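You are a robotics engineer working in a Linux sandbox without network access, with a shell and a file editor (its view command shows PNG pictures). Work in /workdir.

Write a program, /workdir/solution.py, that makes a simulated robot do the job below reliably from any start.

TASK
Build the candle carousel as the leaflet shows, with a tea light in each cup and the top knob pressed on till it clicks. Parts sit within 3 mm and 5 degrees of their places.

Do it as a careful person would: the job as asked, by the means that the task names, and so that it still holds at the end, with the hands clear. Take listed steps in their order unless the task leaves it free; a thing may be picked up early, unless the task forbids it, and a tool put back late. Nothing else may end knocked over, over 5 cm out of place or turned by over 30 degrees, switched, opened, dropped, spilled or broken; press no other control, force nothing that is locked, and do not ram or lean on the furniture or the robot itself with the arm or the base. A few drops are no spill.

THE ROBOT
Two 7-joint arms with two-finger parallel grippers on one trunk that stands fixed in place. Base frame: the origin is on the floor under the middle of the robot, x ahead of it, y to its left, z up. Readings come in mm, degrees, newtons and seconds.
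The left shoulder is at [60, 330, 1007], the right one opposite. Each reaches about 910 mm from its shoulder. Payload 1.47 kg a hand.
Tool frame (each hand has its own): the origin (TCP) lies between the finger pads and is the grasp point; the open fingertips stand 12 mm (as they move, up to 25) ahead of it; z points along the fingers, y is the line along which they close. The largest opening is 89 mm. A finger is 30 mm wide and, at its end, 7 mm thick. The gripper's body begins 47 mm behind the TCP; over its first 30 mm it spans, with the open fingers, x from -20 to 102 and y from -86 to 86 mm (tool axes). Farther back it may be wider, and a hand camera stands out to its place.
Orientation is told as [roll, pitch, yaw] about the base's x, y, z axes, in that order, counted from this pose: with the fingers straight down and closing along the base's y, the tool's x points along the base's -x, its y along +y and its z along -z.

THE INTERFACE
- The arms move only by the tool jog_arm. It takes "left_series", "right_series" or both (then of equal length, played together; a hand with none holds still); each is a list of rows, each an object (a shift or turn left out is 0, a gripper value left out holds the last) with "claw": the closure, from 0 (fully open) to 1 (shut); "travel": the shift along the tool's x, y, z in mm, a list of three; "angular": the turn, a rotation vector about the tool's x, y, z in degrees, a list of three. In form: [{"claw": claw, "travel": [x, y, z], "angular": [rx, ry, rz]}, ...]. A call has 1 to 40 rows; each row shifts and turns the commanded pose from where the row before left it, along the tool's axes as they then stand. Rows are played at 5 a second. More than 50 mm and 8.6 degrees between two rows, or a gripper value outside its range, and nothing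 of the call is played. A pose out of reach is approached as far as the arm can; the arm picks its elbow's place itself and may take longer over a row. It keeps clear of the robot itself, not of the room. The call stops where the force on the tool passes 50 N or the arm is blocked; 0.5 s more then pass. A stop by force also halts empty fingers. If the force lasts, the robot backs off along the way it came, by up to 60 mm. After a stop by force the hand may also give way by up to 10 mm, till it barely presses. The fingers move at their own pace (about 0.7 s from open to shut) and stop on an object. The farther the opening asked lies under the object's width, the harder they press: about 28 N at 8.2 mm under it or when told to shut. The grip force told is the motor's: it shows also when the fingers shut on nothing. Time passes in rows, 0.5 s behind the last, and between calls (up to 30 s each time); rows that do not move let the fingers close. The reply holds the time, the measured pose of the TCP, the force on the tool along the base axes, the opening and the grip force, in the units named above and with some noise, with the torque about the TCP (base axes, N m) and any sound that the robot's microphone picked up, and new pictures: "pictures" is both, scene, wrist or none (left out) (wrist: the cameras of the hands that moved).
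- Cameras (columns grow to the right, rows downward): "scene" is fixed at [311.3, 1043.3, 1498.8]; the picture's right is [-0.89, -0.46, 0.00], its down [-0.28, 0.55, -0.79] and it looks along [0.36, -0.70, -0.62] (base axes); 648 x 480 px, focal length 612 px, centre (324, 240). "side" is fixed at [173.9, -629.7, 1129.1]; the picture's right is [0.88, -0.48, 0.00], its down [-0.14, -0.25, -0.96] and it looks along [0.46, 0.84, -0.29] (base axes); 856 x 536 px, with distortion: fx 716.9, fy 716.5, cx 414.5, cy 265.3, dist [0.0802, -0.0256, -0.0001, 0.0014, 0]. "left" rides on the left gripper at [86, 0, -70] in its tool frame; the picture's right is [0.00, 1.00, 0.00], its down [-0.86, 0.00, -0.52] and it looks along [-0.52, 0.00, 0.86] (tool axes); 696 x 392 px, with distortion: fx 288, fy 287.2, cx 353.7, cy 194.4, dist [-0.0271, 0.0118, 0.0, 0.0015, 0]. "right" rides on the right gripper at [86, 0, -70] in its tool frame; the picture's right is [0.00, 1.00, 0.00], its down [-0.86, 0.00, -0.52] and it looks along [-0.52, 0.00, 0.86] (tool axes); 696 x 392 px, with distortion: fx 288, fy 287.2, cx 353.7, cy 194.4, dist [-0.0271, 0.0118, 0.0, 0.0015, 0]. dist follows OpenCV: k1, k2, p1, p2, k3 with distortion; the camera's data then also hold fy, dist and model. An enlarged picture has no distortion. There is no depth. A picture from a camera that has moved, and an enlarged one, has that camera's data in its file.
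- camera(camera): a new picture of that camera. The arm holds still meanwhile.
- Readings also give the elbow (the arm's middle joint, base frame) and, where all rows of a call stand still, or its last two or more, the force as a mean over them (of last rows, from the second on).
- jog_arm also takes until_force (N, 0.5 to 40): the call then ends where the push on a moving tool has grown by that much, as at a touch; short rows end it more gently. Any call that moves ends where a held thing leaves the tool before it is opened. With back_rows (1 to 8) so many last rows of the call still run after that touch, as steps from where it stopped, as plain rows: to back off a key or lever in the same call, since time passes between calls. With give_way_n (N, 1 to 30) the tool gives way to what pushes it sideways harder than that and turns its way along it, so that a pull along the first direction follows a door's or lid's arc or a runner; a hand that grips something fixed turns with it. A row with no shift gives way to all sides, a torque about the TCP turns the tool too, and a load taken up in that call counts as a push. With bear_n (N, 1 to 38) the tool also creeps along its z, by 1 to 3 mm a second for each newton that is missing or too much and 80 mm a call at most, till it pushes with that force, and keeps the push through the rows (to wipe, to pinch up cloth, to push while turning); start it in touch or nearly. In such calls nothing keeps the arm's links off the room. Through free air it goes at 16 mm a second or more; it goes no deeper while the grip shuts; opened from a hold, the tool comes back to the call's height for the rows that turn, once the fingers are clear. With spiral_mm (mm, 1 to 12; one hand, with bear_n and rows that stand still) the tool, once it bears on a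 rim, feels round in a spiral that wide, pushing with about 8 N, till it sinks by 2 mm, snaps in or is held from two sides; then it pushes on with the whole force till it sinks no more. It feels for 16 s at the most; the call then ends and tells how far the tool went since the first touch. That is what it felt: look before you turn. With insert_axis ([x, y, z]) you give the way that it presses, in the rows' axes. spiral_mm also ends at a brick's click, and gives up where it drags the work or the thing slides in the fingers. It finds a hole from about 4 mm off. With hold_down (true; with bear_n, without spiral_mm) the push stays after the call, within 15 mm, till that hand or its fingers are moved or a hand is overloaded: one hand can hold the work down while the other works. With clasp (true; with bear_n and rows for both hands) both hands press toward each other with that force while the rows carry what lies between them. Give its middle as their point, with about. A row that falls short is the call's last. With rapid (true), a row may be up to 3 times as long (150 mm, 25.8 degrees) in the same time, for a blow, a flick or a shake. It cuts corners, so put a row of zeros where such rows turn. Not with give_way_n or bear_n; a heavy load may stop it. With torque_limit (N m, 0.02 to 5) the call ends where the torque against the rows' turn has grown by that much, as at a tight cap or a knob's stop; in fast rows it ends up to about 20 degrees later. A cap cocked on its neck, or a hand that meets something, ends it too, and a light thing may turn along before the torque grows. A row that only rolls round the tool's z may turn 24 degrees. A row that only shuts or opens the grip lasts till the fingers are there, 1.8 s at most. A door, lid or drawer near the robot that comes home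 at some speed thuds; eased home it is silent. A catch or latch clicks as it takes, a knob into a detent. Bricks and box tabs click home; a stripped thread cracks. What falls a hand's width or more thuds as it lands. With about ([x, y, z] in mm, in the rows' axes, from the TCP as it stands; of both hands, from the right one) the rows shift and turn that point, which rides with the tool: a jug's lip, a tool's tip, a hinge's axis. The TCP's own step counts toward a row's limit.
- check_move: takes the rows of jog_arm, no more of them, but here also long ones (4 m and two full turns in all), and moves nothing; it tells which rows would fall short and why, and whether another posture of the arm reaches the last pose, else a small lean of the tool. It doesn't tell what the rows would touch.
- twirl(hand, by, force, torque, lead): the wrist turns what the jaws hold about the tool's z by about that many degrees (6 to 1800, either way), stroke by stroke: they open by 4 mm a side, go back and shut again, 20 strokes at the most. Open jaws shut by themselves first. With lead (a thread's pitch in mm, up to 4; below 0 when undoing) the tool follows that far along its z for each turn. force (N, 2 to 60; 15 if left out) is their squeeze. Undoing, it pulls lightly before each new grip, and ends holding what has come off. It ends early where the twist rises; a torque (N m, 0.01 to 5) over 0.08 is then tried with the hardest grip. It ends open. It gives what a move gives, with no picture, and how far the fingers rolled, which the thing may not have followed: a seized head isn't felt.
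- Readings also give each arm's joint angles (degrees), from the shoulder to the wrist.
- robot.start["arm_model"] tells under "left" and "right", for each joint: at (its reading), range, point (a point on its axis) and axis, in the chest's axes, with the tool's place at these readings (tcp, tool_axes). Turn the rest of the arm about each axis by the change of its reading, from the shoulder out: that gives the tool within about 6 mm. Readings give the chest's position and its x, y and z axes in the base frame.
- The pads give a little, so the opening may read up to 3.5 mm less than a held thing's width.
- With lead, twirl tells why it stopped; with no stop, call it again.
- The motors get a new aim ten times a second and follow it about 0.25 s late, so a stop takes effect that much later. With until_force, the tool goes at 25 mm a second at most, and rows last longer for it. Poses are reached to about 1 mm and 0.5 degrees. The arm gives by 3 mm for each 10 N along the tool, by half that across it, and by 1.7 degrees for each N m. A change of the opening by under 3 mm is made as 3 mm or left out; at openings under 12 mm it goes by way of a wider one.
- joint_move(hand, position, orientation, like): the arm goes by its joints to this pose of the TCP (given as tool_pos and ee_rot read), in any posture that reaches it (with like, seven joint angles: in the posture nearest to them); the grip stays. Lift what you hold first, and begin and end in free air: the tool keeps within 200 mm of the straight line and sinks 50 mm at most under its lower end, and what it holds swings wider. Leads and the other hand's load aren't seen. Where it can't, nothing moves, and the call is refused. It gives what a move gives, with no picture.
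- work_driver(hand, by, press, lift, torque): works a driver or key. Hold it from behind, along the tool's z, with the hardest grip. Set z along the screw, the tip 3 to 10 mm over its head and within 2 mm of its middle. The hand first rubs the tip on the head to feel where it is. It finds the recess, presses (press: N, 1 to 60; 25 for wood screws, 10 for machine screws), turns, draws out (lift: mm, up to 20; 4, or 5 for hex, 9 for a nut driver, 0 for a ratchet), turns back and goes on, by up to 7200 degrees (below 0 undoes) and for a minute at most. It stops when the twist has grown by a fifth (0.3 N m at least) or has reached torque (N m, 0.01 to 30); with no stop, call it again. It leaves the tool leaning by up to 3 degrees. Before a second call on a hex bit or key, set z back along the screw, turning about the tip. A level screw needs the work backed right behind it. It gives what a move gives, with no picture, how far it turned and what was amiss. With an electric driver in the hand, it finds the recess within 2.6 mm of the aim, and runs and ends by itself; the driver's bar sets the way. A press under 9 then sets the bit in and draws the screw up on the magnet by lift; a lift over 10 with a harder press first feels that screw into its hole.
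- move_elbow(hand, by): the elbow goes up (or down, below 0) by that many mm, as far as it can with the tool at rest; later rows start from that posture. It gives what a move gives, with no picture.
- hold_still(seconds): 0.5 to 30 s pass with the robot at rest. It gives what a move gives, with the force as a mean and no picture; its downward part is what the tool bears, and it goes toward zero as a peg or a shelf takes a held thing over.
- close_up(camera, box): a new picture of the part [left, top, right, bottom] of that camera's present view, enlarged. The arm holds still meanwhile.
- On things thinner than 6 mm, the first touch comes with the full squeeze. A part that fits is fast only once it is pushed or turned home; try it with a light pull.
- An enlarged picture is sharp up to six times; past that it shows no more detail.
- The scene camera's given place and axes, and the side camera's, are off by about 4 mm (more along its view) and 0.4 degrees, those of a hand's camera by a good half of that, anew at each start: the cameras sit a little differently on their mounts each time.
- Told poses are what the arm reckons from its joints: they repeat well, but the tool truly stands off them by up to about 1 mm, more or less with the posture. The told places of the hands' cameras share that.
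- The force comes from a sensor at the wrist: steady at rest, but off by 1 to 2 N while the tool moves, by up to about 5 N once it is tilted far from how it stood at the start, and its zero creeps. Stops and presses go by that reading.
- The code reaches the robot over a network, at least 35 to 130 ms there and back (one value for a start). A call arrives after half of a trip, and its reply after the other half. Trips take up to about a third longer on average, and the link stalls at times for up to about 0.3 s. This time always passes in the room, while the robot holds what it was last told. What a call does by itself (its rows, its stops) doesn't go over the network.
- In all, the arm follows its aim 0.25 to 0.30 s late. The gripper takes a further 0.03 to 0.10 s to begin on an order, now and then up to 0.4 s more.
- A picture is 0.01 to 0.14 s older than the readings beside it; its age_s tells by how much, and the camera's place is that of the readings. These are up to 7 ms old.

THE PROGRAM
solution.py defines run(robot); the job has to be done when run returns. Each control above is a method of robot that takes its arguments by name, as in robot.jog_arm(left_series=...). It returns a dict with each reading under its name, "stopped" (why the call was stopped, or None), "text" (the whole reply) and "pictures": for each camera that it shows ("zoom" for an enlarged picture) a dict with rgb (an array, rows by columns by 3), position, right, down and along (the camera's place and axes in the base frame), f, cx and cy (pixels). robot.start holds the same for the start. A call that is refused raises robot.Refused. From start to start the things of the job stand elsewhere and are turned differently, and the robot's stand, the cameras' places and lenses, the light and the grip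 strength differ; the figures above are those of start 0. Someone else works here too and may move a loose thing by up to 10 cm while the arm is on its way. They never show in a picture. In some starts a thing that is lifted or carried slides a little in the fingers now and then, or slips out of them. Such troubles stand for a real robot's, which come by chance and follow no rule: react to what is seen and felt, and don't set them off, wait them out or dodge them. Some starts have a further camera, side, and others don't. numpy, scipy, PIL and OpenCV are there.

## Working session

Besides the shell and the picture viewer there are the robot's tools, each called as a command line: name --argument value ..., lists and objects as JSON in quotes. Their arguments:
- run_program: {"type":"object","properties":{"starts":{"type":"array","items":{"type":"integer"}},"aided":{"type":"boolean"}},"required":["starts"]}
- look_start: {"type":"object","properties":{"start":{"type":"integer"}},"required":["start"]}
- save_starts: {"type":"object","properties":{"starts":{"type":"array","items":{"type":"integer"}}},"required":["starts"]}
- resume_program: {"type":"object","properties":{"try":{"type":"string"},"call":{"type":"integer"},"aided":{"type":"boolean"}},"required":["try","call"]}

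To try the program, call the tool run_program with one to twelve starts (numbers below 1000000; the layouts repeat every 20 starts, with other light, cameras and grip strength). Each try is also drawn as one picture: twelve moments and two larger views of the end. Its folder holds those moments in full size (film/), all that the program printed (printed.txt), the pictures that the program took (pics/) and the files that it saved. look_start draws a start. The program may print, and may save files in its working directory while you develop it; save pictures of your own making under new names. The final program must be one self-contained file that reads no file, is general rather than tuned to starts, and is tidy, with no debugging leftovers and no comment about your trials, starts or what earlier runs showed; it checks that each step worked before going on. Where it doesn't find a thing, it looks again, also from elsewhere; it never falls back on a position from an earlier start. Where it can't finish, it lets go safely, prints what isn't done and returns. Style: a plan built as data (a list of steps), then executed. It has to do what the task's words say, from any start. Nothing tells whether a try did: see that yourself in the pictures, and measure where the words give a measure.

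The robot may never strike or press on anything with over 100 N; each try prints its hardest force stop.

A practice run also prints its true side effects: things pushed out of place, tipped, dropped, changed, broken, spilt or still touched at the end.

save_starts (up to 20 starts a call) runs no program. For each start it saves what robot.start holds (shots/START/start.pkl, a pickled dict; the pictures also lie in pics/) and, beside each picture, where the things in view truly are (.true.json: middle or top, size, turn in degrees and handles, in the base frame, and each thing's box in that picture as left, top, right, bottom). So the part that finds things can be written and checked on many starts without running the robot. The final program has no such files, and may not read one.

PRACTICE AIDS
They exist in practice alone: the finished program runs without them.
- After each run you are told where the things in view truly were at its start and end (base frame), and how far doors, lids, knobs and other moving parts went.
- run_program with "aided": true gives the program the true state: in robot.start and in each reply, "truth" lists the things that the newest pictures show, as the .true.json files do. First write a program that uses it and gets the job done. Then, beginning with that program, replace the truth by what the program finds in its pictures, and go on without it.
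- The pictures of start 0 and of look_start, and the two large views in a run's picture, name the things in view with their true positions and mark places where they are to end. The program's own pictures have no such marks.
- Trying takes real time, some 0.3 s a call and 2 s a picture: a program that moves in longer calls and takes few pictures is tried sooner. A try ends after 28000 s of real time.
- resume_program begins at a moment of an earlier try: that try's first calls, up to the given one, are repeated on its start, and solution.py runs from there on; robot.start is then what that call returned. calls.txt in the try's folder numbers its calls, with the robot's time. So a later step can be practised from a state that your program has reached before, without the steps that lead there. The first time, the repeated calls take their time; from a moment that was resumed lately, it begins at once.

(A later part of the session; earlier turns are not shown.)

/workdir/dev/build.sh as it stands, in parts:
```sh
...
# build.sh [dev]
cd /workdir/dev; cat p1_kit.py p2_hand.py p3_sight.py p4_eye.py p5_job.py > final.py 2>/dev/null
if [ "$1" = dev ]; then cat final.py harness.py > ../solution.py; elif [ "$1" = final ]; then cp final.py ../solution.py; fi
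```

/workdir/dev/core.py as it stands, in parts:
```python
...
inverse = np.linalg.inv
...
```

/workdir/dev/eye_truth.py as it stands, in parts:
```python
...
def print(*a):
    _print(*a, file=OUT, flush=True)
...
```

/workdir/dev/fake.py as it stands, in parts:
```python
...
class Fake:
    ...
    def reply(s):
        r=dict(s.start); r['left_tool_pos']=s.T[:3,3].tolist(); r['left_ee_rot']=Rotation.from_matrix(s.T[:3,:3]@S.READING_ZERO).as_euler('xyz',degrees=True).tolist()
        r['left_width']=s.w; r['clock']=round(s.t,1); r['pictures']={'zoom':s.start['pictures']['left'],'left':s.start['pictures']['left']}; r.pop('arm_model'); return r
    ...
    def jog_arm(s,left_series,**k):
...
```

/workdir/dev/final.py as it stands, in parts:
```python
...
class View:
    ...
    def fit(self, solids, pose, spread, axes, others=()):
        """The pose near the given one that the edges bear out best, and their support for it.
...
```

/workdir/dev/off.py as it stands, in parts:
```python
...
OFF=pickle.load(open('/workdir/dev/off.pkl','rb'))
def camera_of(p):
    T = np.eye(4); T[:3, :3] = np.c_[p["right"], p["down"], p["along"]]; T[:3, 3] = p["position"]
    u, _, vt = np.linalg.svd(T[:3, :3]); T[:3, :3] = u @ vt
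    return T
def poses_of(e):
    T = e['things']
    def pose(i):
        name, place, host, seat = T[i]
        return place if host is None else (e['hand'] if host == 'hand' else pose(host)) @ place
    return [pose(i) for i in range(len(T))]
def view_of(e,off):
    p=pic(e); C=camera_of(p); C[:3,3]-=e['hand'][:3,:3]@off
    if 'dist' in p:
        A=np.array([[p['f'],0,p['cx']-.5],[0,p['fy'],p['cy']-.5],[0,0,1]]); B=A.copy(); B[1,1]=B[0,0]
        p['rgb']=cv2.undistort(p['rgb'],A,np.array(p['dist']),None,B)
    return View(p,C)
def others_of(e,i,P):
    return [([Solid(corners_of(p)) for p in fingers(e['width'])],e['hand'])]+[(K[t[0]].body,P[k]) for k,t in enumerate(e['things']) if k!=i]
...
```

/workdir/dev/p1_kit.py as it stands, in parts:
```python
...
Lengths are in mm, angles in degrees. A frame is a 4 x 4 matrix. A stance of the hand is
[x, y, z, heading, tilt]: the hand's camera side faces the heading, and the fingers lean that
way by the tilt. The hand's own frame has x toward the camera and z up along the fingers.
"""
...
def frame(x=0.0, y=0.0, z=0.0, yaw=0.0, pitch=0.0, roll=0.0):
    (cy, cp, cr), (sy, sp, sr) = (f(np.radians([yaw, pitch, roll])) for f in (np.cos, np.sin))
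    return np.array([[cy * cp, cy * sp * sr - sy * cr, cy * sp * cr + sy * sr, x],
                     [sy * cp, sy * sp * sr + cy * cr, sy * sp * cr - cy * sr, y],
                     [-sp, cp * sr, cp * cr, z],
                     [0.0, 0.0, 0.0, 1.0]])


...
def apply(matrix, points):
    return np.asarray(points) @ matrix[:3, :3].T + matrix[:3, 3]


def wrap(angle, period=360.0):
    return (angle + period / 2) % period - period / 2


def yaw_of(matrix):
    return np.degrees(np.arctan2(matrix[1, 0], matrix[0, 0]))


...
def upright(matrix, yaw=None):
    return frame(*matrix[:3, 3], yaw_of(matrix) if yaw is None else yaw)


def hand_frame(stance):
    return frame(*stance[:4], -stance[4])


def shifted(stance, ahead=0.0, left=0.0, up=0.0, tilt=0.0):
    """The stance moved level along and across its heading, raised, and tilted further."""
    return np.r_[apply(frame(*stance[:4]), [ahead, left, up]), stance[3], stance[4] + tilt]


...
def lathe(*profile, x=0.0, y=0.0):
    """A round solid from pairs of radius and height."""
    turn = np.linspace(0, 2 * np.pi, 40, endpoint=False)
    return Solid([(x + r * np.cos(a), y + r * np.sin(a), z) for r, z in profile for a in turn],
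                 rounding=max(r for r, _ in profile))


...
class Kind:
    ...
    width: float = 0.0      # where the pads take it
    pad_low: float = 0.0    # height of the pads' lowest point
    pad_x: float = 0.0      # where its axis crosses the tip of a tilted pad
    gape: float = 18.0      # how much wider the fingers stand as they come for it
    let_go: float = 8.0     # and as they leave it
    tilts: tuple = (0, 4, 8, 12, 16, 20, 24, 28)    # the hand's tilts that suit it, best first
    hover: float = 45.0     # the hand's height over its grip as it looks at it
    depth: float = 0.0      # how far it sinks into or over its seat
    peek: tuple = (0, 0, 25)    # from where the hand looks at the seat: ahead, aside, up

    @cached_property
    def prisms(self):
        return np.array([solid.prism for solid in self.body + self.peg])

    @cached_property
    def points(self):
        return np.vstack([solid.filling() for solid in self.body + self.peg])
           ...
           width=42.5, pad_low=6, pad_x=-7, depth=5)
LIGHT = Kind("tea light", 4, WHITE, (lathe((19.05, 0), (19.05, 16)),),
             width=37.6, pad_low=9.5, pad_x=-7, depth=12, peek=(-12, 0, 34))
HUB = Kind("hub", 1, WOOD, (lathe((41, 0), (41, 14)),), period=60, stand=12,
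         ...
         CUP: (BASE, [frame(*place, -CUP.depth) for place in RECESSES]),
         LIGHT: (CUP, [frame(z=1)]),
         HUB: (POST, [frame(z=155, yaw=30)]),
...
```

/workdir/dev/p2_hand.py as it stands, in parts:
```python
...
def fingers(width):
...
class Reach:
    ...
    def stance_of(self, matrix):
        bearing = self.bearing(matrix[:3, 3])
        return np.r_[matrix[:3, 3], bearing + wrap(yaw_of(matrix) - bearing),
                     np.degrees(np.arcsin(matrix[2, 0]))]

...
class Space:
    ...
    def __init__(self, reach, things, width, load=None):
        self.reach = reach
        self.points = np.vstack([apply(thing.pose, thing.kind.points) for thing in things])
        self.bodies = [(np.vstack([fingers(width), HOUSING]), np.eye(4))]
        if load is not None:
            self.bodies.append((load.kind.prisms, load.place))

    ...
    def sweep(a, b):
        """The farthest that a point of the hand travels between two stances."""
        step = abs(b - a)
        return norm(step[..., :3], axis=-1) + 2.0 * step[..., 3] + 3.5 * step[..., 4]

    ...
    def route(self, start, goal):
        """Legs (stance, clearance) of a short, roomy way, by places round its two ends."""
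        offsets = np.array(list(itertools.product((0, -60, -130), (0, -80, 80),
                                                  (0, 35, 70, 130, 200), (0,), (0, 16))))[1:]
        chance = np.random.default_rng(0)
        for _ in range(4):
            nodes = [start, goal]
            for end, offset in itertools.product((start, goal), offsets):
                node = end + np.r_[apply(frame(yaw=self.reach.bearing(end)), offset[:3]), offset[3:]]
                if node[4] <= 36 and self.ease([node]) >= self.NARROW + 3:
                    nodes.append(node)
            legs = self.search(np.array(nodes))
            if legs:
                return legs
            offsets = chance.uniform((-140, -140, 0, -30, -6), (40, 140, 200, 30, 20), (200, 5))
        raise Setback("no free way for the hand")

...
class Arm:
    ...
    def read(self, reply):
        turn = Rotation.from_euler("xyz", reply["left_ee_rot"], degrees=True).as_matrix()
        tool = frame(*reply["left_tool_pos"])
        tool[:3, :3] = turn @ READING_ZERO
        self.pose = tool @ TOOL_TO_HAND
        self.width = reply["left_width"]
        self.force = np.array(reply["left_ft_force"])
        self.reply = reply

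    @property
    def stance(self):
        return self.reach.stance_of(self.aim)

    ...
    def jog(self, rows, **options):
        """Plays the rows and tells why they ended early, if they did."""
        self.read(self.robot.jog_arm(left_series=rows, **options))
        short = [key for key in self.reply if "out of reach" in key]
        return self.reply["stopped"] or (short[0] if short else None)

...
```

View /tmp/s1.png

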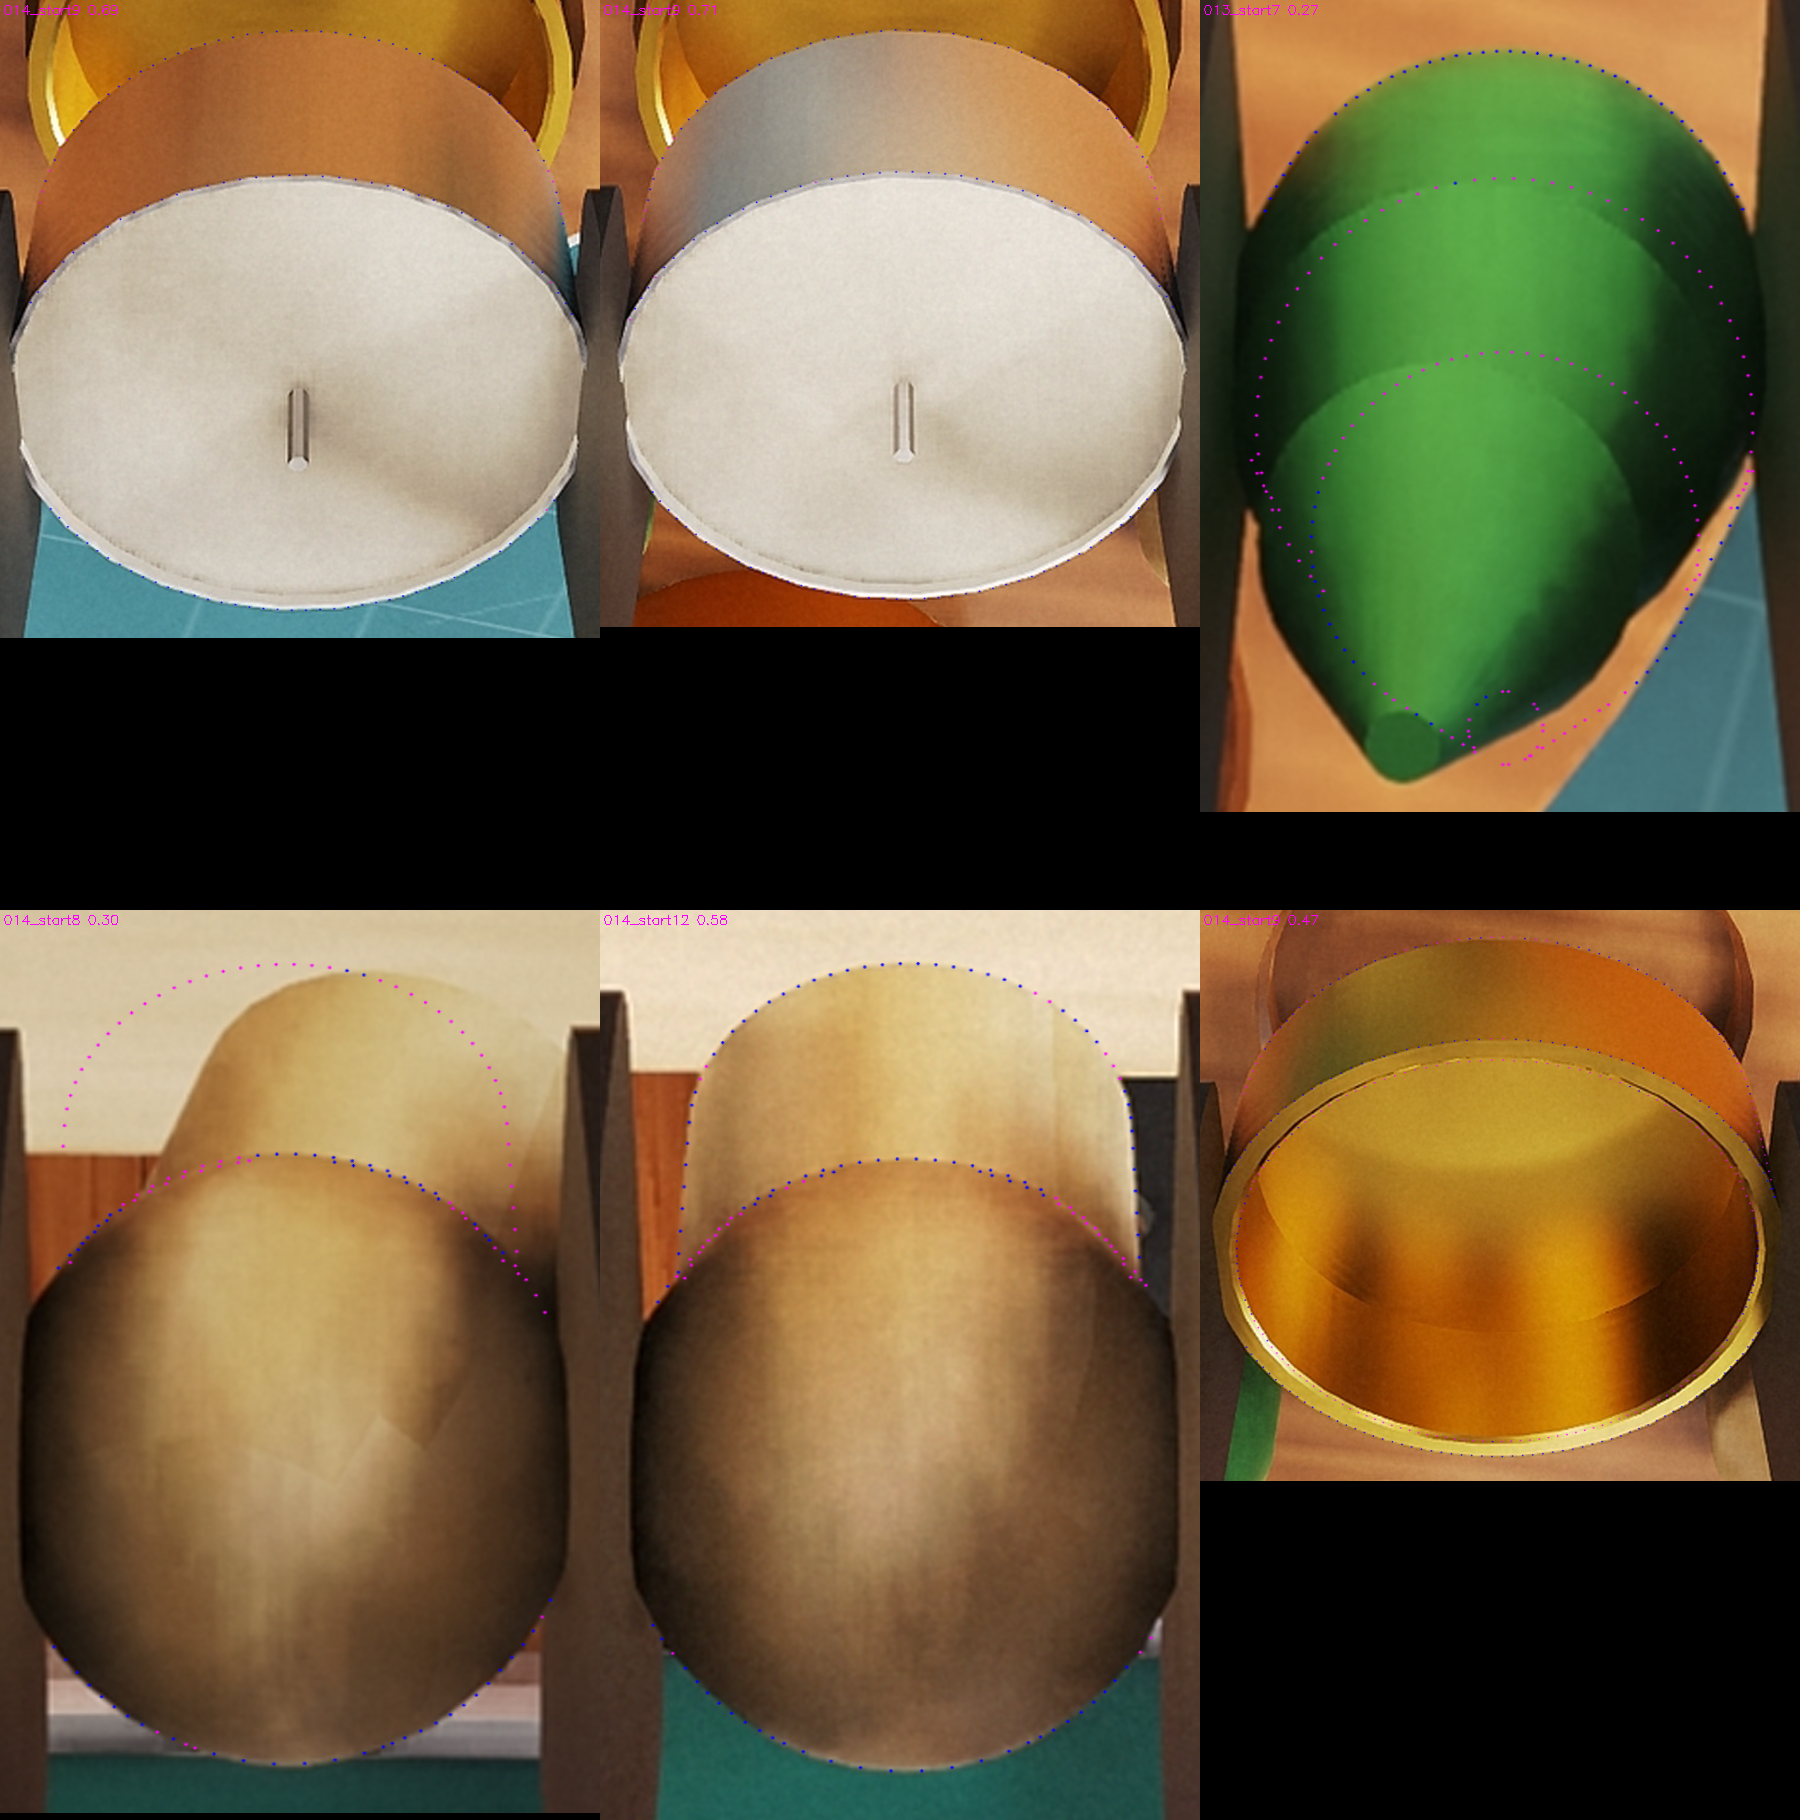

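```bash
cd /workdir/dev && cat > t10.py <<'E'
from off import *
from multiprocessing import Pool
VAR={'16':(19.05,19.05,16),'15.5':(19.05,19.05,15.5),'15':(19.05,19.05,15),'16s':(18.95,18.8,16),'15.5s':(18.95,18.95,15.5)}
def one(r):
    out={}
    for tag in ('hover','gripped','held','seated','placed'):
      for e in [e for e in raw(r) if e['tag'][0]==tag and e['things'][e['tag'][1]][0]=='tea light'][:4]:
        i=e['tag'][1]; P=poses_of(e); v=view_of(e,OFF[r]); O=others_of(e,i,P)
        for name,(a,b,h) in VAR.items():
            T,q=v.fit((lathe((b,0),(a,h)),),P[i],np.array([1.5,1.5,1.5,1,2,0]),upright(e['hand'])@frame()*0+upright(P[i],yaw_of(e['hand']))@frame(z=13),O)
            U=upright(e['hand'])[:3,:3]
            out.setdefault((name,tag),[]).append(np.r_[(T[:3,3]-P[i][:3,3])@U,Rotation.from_matrix(T[:3,:3]@P[i][:3,:3].T).as_rotvec(degrees=True)@U[:,1],q])
    return out
if __name__=='__main__':
    R=Pool(2).map(one,RUNS[1:18:2])
    for k in sorted(R[0]): print(k,np.median(np.vstack([o[k] for o in R if k in o]),0))
E
timeout 578 python3 t10.py
```

```text
('15', 'gripped') [-0.5  -0.08  0.59  0.16  0.67]
('15', 'held') [-0.45  0.13  0.85  0.25  0.66]
('15', 'hover') [-0.14  0.04  0.8   0.06  0.74]
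('15', 'placed') [-0.1  -0.03  1.69  0.22  0.84]
('15', 'seated') [-1.17  0.04  0.11  0.76  0.82]
('15.5', 'gripped') [-1.   -0.08 -0.3   0.55  0.74]
('15.5', 'held') [-0.99  0.05  0.06  0.68  0.72]
('15.5', 'hover') [-0.42  0.04  0.14  0.41  0.71]
('15.5', 'placed') [-0.09 -0.02  1.19  0.22  0.84]
('15.5', 'seated') [-1.15  0.04 -0.39  0.78  0.82]
('15.5s', 'gripped') [-0.68 -0.08  0.26  0.62  0.74]
('15.5s', 'held') [-0.64  0.07  0.42  0.74  0.71]
('15.5s', 'hover') [-0.06  0.04  0.82  0.49  0.7 ]
('15.5s', 'placed') [ 0.3  -0.03  1.86  0.22  0.84]
('15.5s', 'seated') [-0.77  0.05  0.12  0.79  0.81]
('16', 'gripped') [-1.34 -0.08 -1.    0.37  0.69]
('16', 'held') [-1.58  0.09 -0.91  1.04  0.7 ]
('16', 'hover') [-0.51  0.02 -0.42  0.67  0.65]
('16', 'placed') [-0.09 -0.04  0.71  0.19  0.84]
('16', 'seated') [-1.12  0.03 -0.81  0.77  0.81]
('16s', 'gripped') [-0.65 -0.06 -0.23  0.32  0.67]
('16s', 'held') [-0.81  0.1  -0.11  0.74  0.69]
('16s', 'hover') [0.   0.   0.44 0.42 0.66]
('16s', 'placed') [ 0.26 -0.05  1.35  0.2   0.84]
('16s', 'seated') [-0.77  0.04 -0.38  0.86  0.81]
```

```bash
cd /workdir/dev && python3 - <<'E'
import re
def sub(f,a,b):
    s=open(f).read(); assert s.count(a)==1,(f,a,s.count(a)); open(f,'w').write(s.replace(a,b))
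f='p1_kit.py'
sub(f,"""[x, y, z, heading, tilt]: the hand's camera side faces the heading, and the fingers lean that
way by the tilt. The hand's own frame has x toward the camera and z up along the fingers.""",
"""[x, y, z, heading, tilt, roll]: the hand's camera side faces the heading, and the fingers lean
that way by the tilt. The hand's own frame has x toward the camera and z up along the fingers.""")
sub(f,"frame(*stance[:4], -stance[4])","frame(*stance[:4], -stance[4], stance[5])")
sub(f,"[ahead, left, up]), stance[3], stance[4] + tilt]","[ahead, left, up]), stance[3:] + [0, tilt, 0]]")
sub(f,"(lathe((19.05, 0), (19.05, 16)),)","(lathe((19, 0), (19, 15.5)),)")
sub(f,"pad_x=-7, depth=12, peek","pad_x=-7, depth=11.5, drop=2.5, peek")
sub(f,"[frame(z=1)]","[frame(z=1.5)]")
sub(f,"    peek: tuple","    drop: float = 0.0       # and how much of that it falls, as the pads stay above the rim\n    peek: tuple")
f='p2_hand.py'
sub(f,"""        return np.r_[matrix[:3, 3], bearing + wrap(yaw_of(matrix) - bearing),
                     np.degrees(np.arcsin(matrix[2, 0]))]""","""        return np.r_[matrix[:3, 3], bearing + wrap(yaw_of(matrix) - bearing),
                     np.degrees([np.arcsin(matrix[2, 0]), np.arctan2(*matrix[2, 1:3])])]""")
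sub(f,"2.0 * step[..., 3] + 3.5 * step[..., 4]","step[..., 3:] @ [2.0, 3.5, 3.5]")
sub(f,"(0,), (0, 16))))[1:]","(0,), (0, 16), (0,))))[1:]")
sub(f,"chance.uniform((-140, -140, 0, -30, -6), (40, 140, 200, 30, 20), (200, 5))","chance.uniform((-140, -140, 0, -30, -6, 0), (40, 140, 200, 30, 20, 0), (200, 6))")
sub(f,"np.vstack([apply(thing.pose, thing.kind.points) for thing in things])","np.vstack([np.empty((0, 3))] + [apply(t.pose, t.kind.points) for t in things])")
sub(f,"""        self.force = np.array(reply["left_ft_force"])
        self.reply = reply
""","""        self.heard = str(reply.get("heard"))
""")
sub(f,"""        self.read(self.robot.jog_arm(left_series=rows, **options))
        short = [key for key in self.reply if "out of reach" in key]
        return self.reply["stopped"] or (short[0] if short else None)""","""        reply = self.robot.jog_arm(left_series=rows, **options)
        self.read(reply)
        return reply["stopped"] or next((key for key in reply if "out of reach" in key), None)""")
E
python3 - <<'E'
import sys; sys.path.insert(0,'/workdir/dev')
from off import *
M=np.array([inverse(e['hand'])@camera_of(e['pic']) for e in raw('014_start9') if e['tag'][0]!='scene'])
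print(M.std(0), np.ptp(M,axis=0)); print(M[0])
e=raw('014_start9')[5]['pic']; print(type(e['position']),e['position'],e['right'],e['cx'],e['cy'],e['f'])
E
grep -n "snap\|thud" ../runs/01[34]*/out.txt | cut -c1-260 | head; sed -n 1,12p ../runs/014_start9/calls.txt | cut -c1-200
```

```text
[[0.   0.   0.   0.39]
 [0.   0.   0.   0.32]
 [0.   0.   0.   0.26]
 [0.   0.   0.   0.  ]] [[0.   0.   0.   1.99]
 [0.   0.   0.   1.53]
 [0.   0.   0.   2.36]
 [0.   0.   0.   0.  ]]
[[ 0.   -0.86 -0.52 85.85]
 [-1.   -0.    0.    0.39]
 [-0.    0.52 -0.86 70.53]
 [ 0.    0.    0.    1.  ]]
<class 'numpy.ndarray'> [828.7  84.6 972.6] [-0.31 -0.95  0.  ] 355.2 27.9 516.4
../runs/014_start13/out.txt:257:    pressed 15 False gap 0.6 [-0.5  0.   9.8] {'heard': 'snap'}
1 2.2 s joint_move
2 5.7 s joint_move
3 6.5 s jog_arm
4 6.5 s close_up
5 7.8 s jog_arm
6 7.8 s close_up
7 9.1 s jog_arm
8 9.2 s close_up
9 10.6 s jog_arm
10 10.7 s camera
11 13.6 s jog_arm
12 14.8 s jog_arm
```

```bash
cd /workdir/dev; ls -la . old; cat build.sh; cat p1_kit.py
```

```text
.:
total 216
drwxr-xr-x 3 agent agent  4096 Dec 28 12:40 .
drwxr-xr-x 7 agent agent  4096 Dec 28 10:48 ..
-rwxr-xr-x 1 agent agent   251 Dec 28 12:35 build.sh
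-rw-r--r-- 1 agent agent  2589 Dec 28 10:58 coll.py
-rw-r--r-- 1 agent agent 18382 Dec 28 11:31 core.py
-rw-r--r-- 1 agent agent  3841 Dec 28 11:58 eye_truth.py
-rw-r--r-- 1 agent agent  1686 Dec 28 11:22 fake.py
-rw-r--r-- 1 agent agent 30075 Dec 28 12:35 final.py
-rw-r--r-- 1 agent agent 11359 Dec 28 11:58 job.py
-rw-r--r-- 1 agent agent  2345 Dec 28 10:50 kin.py
-rw-r--r-- 1 agent agent  4102 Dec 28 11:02 lib0.py
-rw-r--r-- 1 agent agent  1184 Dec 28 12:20 logs.py
-rw-r--r-- 1 agent agent  1909 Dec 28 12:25 models0.py
-rw-r--r-- 1 agent agent   521 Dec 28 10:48 mont.py
-rw-r--r-- 1 agent agent  2118 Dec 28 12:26 off.pkl
-rw-r--r-- 1 agent agent  1916 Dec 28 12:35 off.py
drwxr-xr-x 2 agent agent  4096 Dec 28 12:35 old
-rw-r--r-- 1 agent agent 11628 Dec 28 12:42 p1_kit.py
-rw-r--r-- 1 agent agent 11380 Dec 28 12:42 p2_hand.py
-rw-r--r-- 1 agent agent  7170 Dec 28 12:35 p3_sight.py
-rw-r--r-- 1 agent agent  8581 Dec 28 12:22 sight0.py
-rw-r--r-- 1 agent agent   645 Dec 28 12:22 t1.py
-rw-r--r-- 1 agent agent  1001 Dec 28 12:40 t10.py
-rw-r--r-- 1 agent agent   494 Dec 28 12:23 t2.py
-rw-r--r-- 1 agent agent  1126 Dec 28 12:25 t3.py
-rw-r--r-- 1 agent agent  3805 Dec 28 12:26 t4.py
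-rw-r--r-- 1 agent agent  1067 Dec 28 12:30 t5.py
-rw-r--r-- 1 agent agent  1145 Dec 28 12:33 t6.py
-rw-r--r-- 1 agent agent  1199 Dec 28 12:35 t7.py
-rw-r--r-- 1 agent agent  1513 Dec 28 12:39 t8.py
-rw-r--r-- 1 agent agent   889 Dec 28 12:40 t9.py
-rw-r--r-- 1 agent agent  1561 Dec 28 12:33 tune.py
-rw-r--r-- 1 agent agent  2218 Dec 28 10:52 vis.py

old:
total 44
drwxr-xr-x 2 agent agent  4096 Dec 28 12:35 .
drwxr-xr-x 3 agent agent  4096 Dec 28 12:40 ..
-rw-r--r-- 1 agent agent 18382 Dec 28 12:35 core.py
-rw-r--r-- 1 agent agent  3841 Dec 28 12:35 eye_truth.py
-rw-r--r-- 1 agent agent 11359 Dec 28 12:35 job.py
#!/bin/bash
# build.sh [dev]
cd /workdir/dev; cat p1_kit.py p2_hand.py p3_sight.py p4_eye.py p5_job.py > final.py 2>/dev/null
if [ "$1" = dev ]; then cat final.py harness.py > ../solution.py; elif [ "$1" = final ]; then cp final.py ../solution.py; fi
"""Builds the candle carousel with the left arm, guided by the camera on that hand.

Lengths are in mm, angles in degrees. A frame is a 4 x 4 matrix. A stance of the hand is
[x, y, z, heading, tilt, roll]: the hand's camera side faces the heading, and the fingers lean
that way by the tilt. The hand's own frame has x toward the camera and z up along the fingers.
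"""
import itertools
from collections import Counter
from dataclasses import dataclass
from functools import cached_property

import cv2
import numpy as np
from numpy.linalg import inv as inverse, norm
from scipy.sparse.csgraph import dijkstra
from scipy.spatial import ConvexHull
from scipy.spatial.transform import Rotation


class Setback(Exception):
    """A step did not work as meant; it may be tried again."""


# ---------------------------------------------------------------------------- geometry

def frame(x=0.0, y=0.0, z=0.0, yaw=0.0, pitch=0.0, roll=0.0):
    (cy, cp, cr), (sy, sp, sr) = (f(np.radians([yaw, pitch, roll])) for f in (np.cos, np.sin))
    return np.array([[cy * cp, cy * sp * sr - sy * cr, cy * sp * cr + sy * sr, x],
                     [sy * cp, sy * sp * sr + cy * cr, sy * sp * cr - cy * sr, y],
                     [-sp, cp * sr, cp * cr, z],
                     [0.0, 0.0, 0.0, 1.0]])


def nudge(change):
    """The frame for a small shift along x, y, z and a small turn about them."""
    return frame(*change[:3], *change[:2:-1])


def apply(matrix, points):
    return np.asarray(points) @ matrix[:3, :3].T + matrix[:3, 3]


def wrap(angle, period=360.0):
    return (angle + period / 2) % period - period / 2


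def yaw_of(matrix):
    return np.degrees(np.arctan2(matrix[1, 0], matrix[0, 0]))


def lean_of(matrix):
    return np.degrees(np.arccos(np.clip(matrix[2, 2], -1, 1)))


def upright(matrix, yaw=None):
    return frame(*matrix[:3, 3], yaw_of(matrix) if yaw is None else yaw)


def hand_frame(stance):
    return frame(*stance[:4], -stance[4], stance[5])


def shifted(stance, ahead=0.0, left=0.0, up=0.0, tilt=0.0):
    """The stance moved level along and across its heading, raised, and tilted further."""
    return np.r_[apply(frame(*stance[:4]), [ahead, left, up]), stance[3:] + [0, tilt, 0]]


def slab(x0, x1, y0, y1, z0, z1, radius=0.0):
    """An upright prism with rounded corners: middle, half sizes, corner radius."""
    low, high = np.array([x0, y0, z0], float), np.array([x1, y1, z1], float)
    return np.r_[(low + high) / 2, abs(high - low) / 2, radius]


def corners_of(prism):
    return prism[:3] + prism[3:6] * list(itertools.product((-1, 1), repeat=3))


def distance(prisms, points):
    """Signed distance of each point from each prism."""
    radius = prisms[:, 6]
    x, y, z = (abs(points[:, None, i] - prisms[:, i]) - prisms[:, 3 + i] for i in range(3))
    x, y = x + radius, y + radius
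    side = np.hypot(np.maximum(x, 0), np.maximum(y, 0)) + np.minimum(np.maximum(x, y), 0) - radius
    return np.hypot(np.maximum(side, 0), np.maximum(z, 0)) + np.minimum(np.maximum(side, z), 0)


class Solid:
    """A convex piece: its faces, and points along its edges with the two faces beside each."""

    def __init__(self, corners, rounding=0.0):
        self.corners = corners = np.array(corners, float)
        self.prism = slab(*np.c_[corners.min(0), corners.max(0)].ravel(), rounding)
        hull = ConvexHull(corners)
        self.planes = np.unique(hull.equations.round(4), axis=0)
        face, corner = np.nonzero(hull.neighbors > np.arange(hull.nsimplex)[:, None])
        sides = hull.equations[np.c_[face, hull.neighbors[face, corner]]]
        start, end = (corners[hull.simplices[face, (corner + k) % 3]] for k in (1, 2))
        evenness = (sides[:, 0, :3] * sides[:, 1, :3]).sum(1)
        count = np.ceil(norm(end - start, axis=1)).astype(int) * (evenness < 0.9999)
        edge = np.repeat(np.arange(len(count)), count)
        self.steps = (end - start)[edge] / count[edge, None]
        self.points = start[edge] + self.steps * np.concatenate([np.arange(n) + 0.5 for n in count])[:, None]
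        self.sides, self.sharp = sides[edge], evenness[edge] < 0.8

    def edges(self, eye):
        """Points of its outline and its sharp edges as the eye sees them, and steps along them."""
        facing = (self.sides @ np.r_[eye, 1] > 0).sum(1)
        seen = (facing == 1) | (facing == 2) & self.sharp
        points, steps = self.points[seen], self.steps[seen]
        along = np.cross(self.sides[seen, :, :3].sum(1), points - eye)
        along *= (steps * along).sum(1, keepdims=True) / (along ** 2).sum(1, keepdims=True)
        return points, np.where(self.sharp[seen, None], steps, along)

    def hides(self, points, eye, margin):
        """Which points it hides from the eye, once it is grown by the margin."""
        near = points @ self.planes[:, :3].T + self.planes[:, 3] - margin
        far = self.planes @ np.r_[eye, 1] - margin
        with np.errstate(divide="ignore", invalid="ignore"):
            share = near / (near - far)
        enters = np.where(near > 0, np.where(far > 0, np.inf, share), 0).max(1)
        return enters < np.where((far > 0) & (near <= 0), share, 1).min(1)

    def filling(self):
        """Points spread over its edges and through it."""
        spacing = 3.5 + self.prism[3:5].min() / 15
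        grid = np.meshgrid(*(np.linspace(-h, h, 2 + int(2 * h / spacing)) for h in self.prism[3:6]))
        grid = np.stack(grid, -1).reshape(-1, 3) + self.prism[:3]
        inside = (grid @ self.planes[:, :3].T + self.planes[:, 3]).max(1) < 0.1
        points = np.vstack([self.points[self.sharp], self.points, grid[inside]])
        return points[np.unique(np.round(points / spacing), axis=0, return_index=True)[1]]


def lathe(*profile, x=0.0, y=0.0):
    """A round solid from pairs of radius and height."""
    turn = np.linspace(0, 2 * np.pi, 40, endpoint=False)
    return Solid([(x + r * np.cos(a), y + r * np.sin(a), z) for r, z in profile for a in turn],
                 rounding=max(r for r, _ in profile))


def block(*bounds, yaw=0.0):
    return Solid(apply(frame(yaw=yaw), corners_of(slab(*bounds))))


def hole(radius, z, x=0.0, y=0.0):
    """The mouth of a hole in a level face."""
    return lathe((radius, z), (radius - 0.6, z - 0.6), x=x, y=y)


# ---------------------------------------------------------------------------- the kit

@dataclass(frozen=True, eq=False)
class Kind:
    """A kind of part. Its origin lies on its axis, in the face that it is seated on."""
    name: str
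    count: int
    colour: tuple           # ranges of hue and of saturation of its first solid
    body: tuple             # convex solids
    peg: tuple = ()         # and those that a holder or its seat hides
    marks: tuple = ()       # mouths of holes
    period: float = 0.0     # turn after which it looks the same; 0 for a round part
    stand: float = 0.0      # height of the holder that it comes on
    width: float = 0.0      # where the pads take it
    pad_low: float = 0.0    # height of the pads' lowest point
    pad_x: float = 0.0      # where its axis crosses the tip of a tilted pad
    gape: float = 18.0      # how much wider the fingers stand as they come for it
    let_go: float = 8.0     # and as they leave it
    tilts: tuple = (0, 4, 8, 12, 16, 20, 24, 28)    # the hand's tilts that suit it, best first
    hover: float = 45.0     # the hand's height over its grip as it looks at it
    depth: float = 0.0      # how far it sinks into or over its seat
    drop: float = 0.0       # and how much of that it falls, as the pads stay above the rim
    peek: tuple = (0, 0, 25)    # from where the hand looks at the seat: ahead, aside, up

    @cached_property
    def prisms(self):
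        return np.array([solid.prism for solid in self.body + self.peg])

    @cached_property
    def points(self):
        return np.vstack([solid.filling() for solid in self.body + self.peg])

    @property
    def top(self):
        return (self.prisms[:, 2] + self.prisms[:, 5]).max()

    @property
    def tip(self):
        """The middle of the end that enters its seat first."""
        return np.array([0, 0, -self.depth if self.peg else 0])


TEAL, WOOD, PALE = (165, 215, 0.25, 1), (18, 40, 0.33, 0.9), (18, 62, 0.1, 0.75)
RED, GREEN, GOLD, WHITE = (-25, 12, 0.3, 1), (80, 155, 0.3, 1), (28, 64, 0.2, 1), (-180, 180, 0, 0.22)
TREE_HOLES = [(0, -74), (0, 74)]
RECESSES = list(itertools.product((-45, 45), repeat=2))
SLOTS = range(0, 360, 60)
VANE = [(x, side * y, z) for x, y in ((18, 6.2), (71, 21.9), (80.1, 15), (82.9, 0))
        for side in (-1, 1) for z in (-1, 1)]
BALL = [(8.5 * np.cos(a), 14 + 8.5 * np.sin(a)) for a in np.radians(np.linspace(-45, 85, 12))]

BASE = Kind("base", 1, WOOD, (lathe((95.1, -18), (95.1, 0)),), period=180, stand=18,
            marks=(hole(6.5, 0), *(hole(3.5, 0, *place) for place in TREE_HOLES),
                   *(hole(22.5, 0, *place) for place in RECESSES)))
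POST = Kind("post", 1, PALE,
            (lathe((9, 10), (7.2, 146)), lathe((15, 0), (15, 5.5), (9, 10)),
             lathe((7.2, 146), (11, 152), (11, 155)), lathe((2, 155), (2, 177.5), (1, 179))),
            peg=(lathe((6, -12), (6, 0)),), stand=14, width=15, pad_low=103, pad_x=0.5, gape=28,
            let_go=24, tilts=(26, 30), hover=90, depth=12, peek=(0, 0, 22))
TREE = Kind("tree", 2, GREEN,
            (lathe((10.8, 26), (6, 40)), lathe((13, 8), (13, 16), (9.6, 26)),
             lathe((7.4, 40), (1.2, 56)), lathe((6, 0), (6, 8))),
            peg=(lathe((3, -11), (3, 0)),), stand=12, width=26, pad_low=3.5, pad_x=-6, gape=16,
            tilts=(28, 32, 24, 36), hover=65, depth=11, peek=(0, 0, 22))
CUP = Kind("cup", 4, GOLD, (lathe((21.4, 0), (21.55, 13)),), marks=(hole(19.7, 13),),
           width=42.5, pad_low=6, pad_x=-7, depth=5)
LIGHT = Kind("tea light", 4, WHITE, (lathe((19, 0), (19, 15.5)),),
             width=37.6, pad_low=9.5, pad_x=-7, depth=11.5, drop=2.5, peek=(-12, 0, 34))
HUB = Kind("hub", 1, WOOD, (lathe((41, 0), (41, 14)),), period=60, stand=12,
           marks=(hole(2.3, 14), *(block(24.8, 35.2, -2.2, 2.2, 13.4, 14, yaw=yaw) for yaw in SLOTS)),
           width=81, pad_low=-2, gape=8, tilts=(16, 12, 20, 8, 24, 4, 0), depth=24, peek=(-50, 0, 45))
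BLADE = Kind("blade", 6, RED, (Solid(apply(frame(z=8, roll=35), VANE)), block(-7.2, 22, -4, 4, 0, 14)),
             peg=(block(-5, 5, -2, 2, -12, 0),), period=360, stand=14, width=8, pad_low=2.5,
             pad_x=-1, gape=16, let_go=5, depth=12, peek=(0, 22, 42))
KNOB = Kind("knob", 1, PALE, (lathe(*BALL), lathe((7, 0), (7, 9))),
            width=17, pad_low=10.5, let_go=5, depth=10, peek=(-25, 0, 35))

SEATS = {POST: (BASE, [frame()]),
         TREE: (BASE, [frame(*place) for place in TREE_HOLES]),
         CUP: (BASE, [frame(*place, -CUP.depth) for place in RECESSES]),
         LIGHT: (CUP, [frame(z=1.5)]),
         HUB: (POST, [frame(z=155, yaw=30)]),
         BLADE: (HUB, [frame(z=14, yaw=yaw) @ frame(x=30) for yaw in SLOTS]),
         KNOB: (HUB, [frame(z=14)])}


@dataclass(eq=False)
class Thing:
    """A part in the room. Its place is given in the frame of its host: a part or the arm."""
    kind: Kind
    place: np.ndarray
    host: object = None
    seat: int = None

    @property
    def pose(self):
        return self.place if self.host is None else self.host.pose @ self.place

    @property
    def position(self):
        return self.pose[:3, 3]

    def put(self, pose):
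        self.place = pose if self.host is None else inverse(self.host.pose) @ pose

    def hand_to(self, host, seat=None):
        pose, self.host, self.seat = self.pose, host, seat
        self.put(pose)
```

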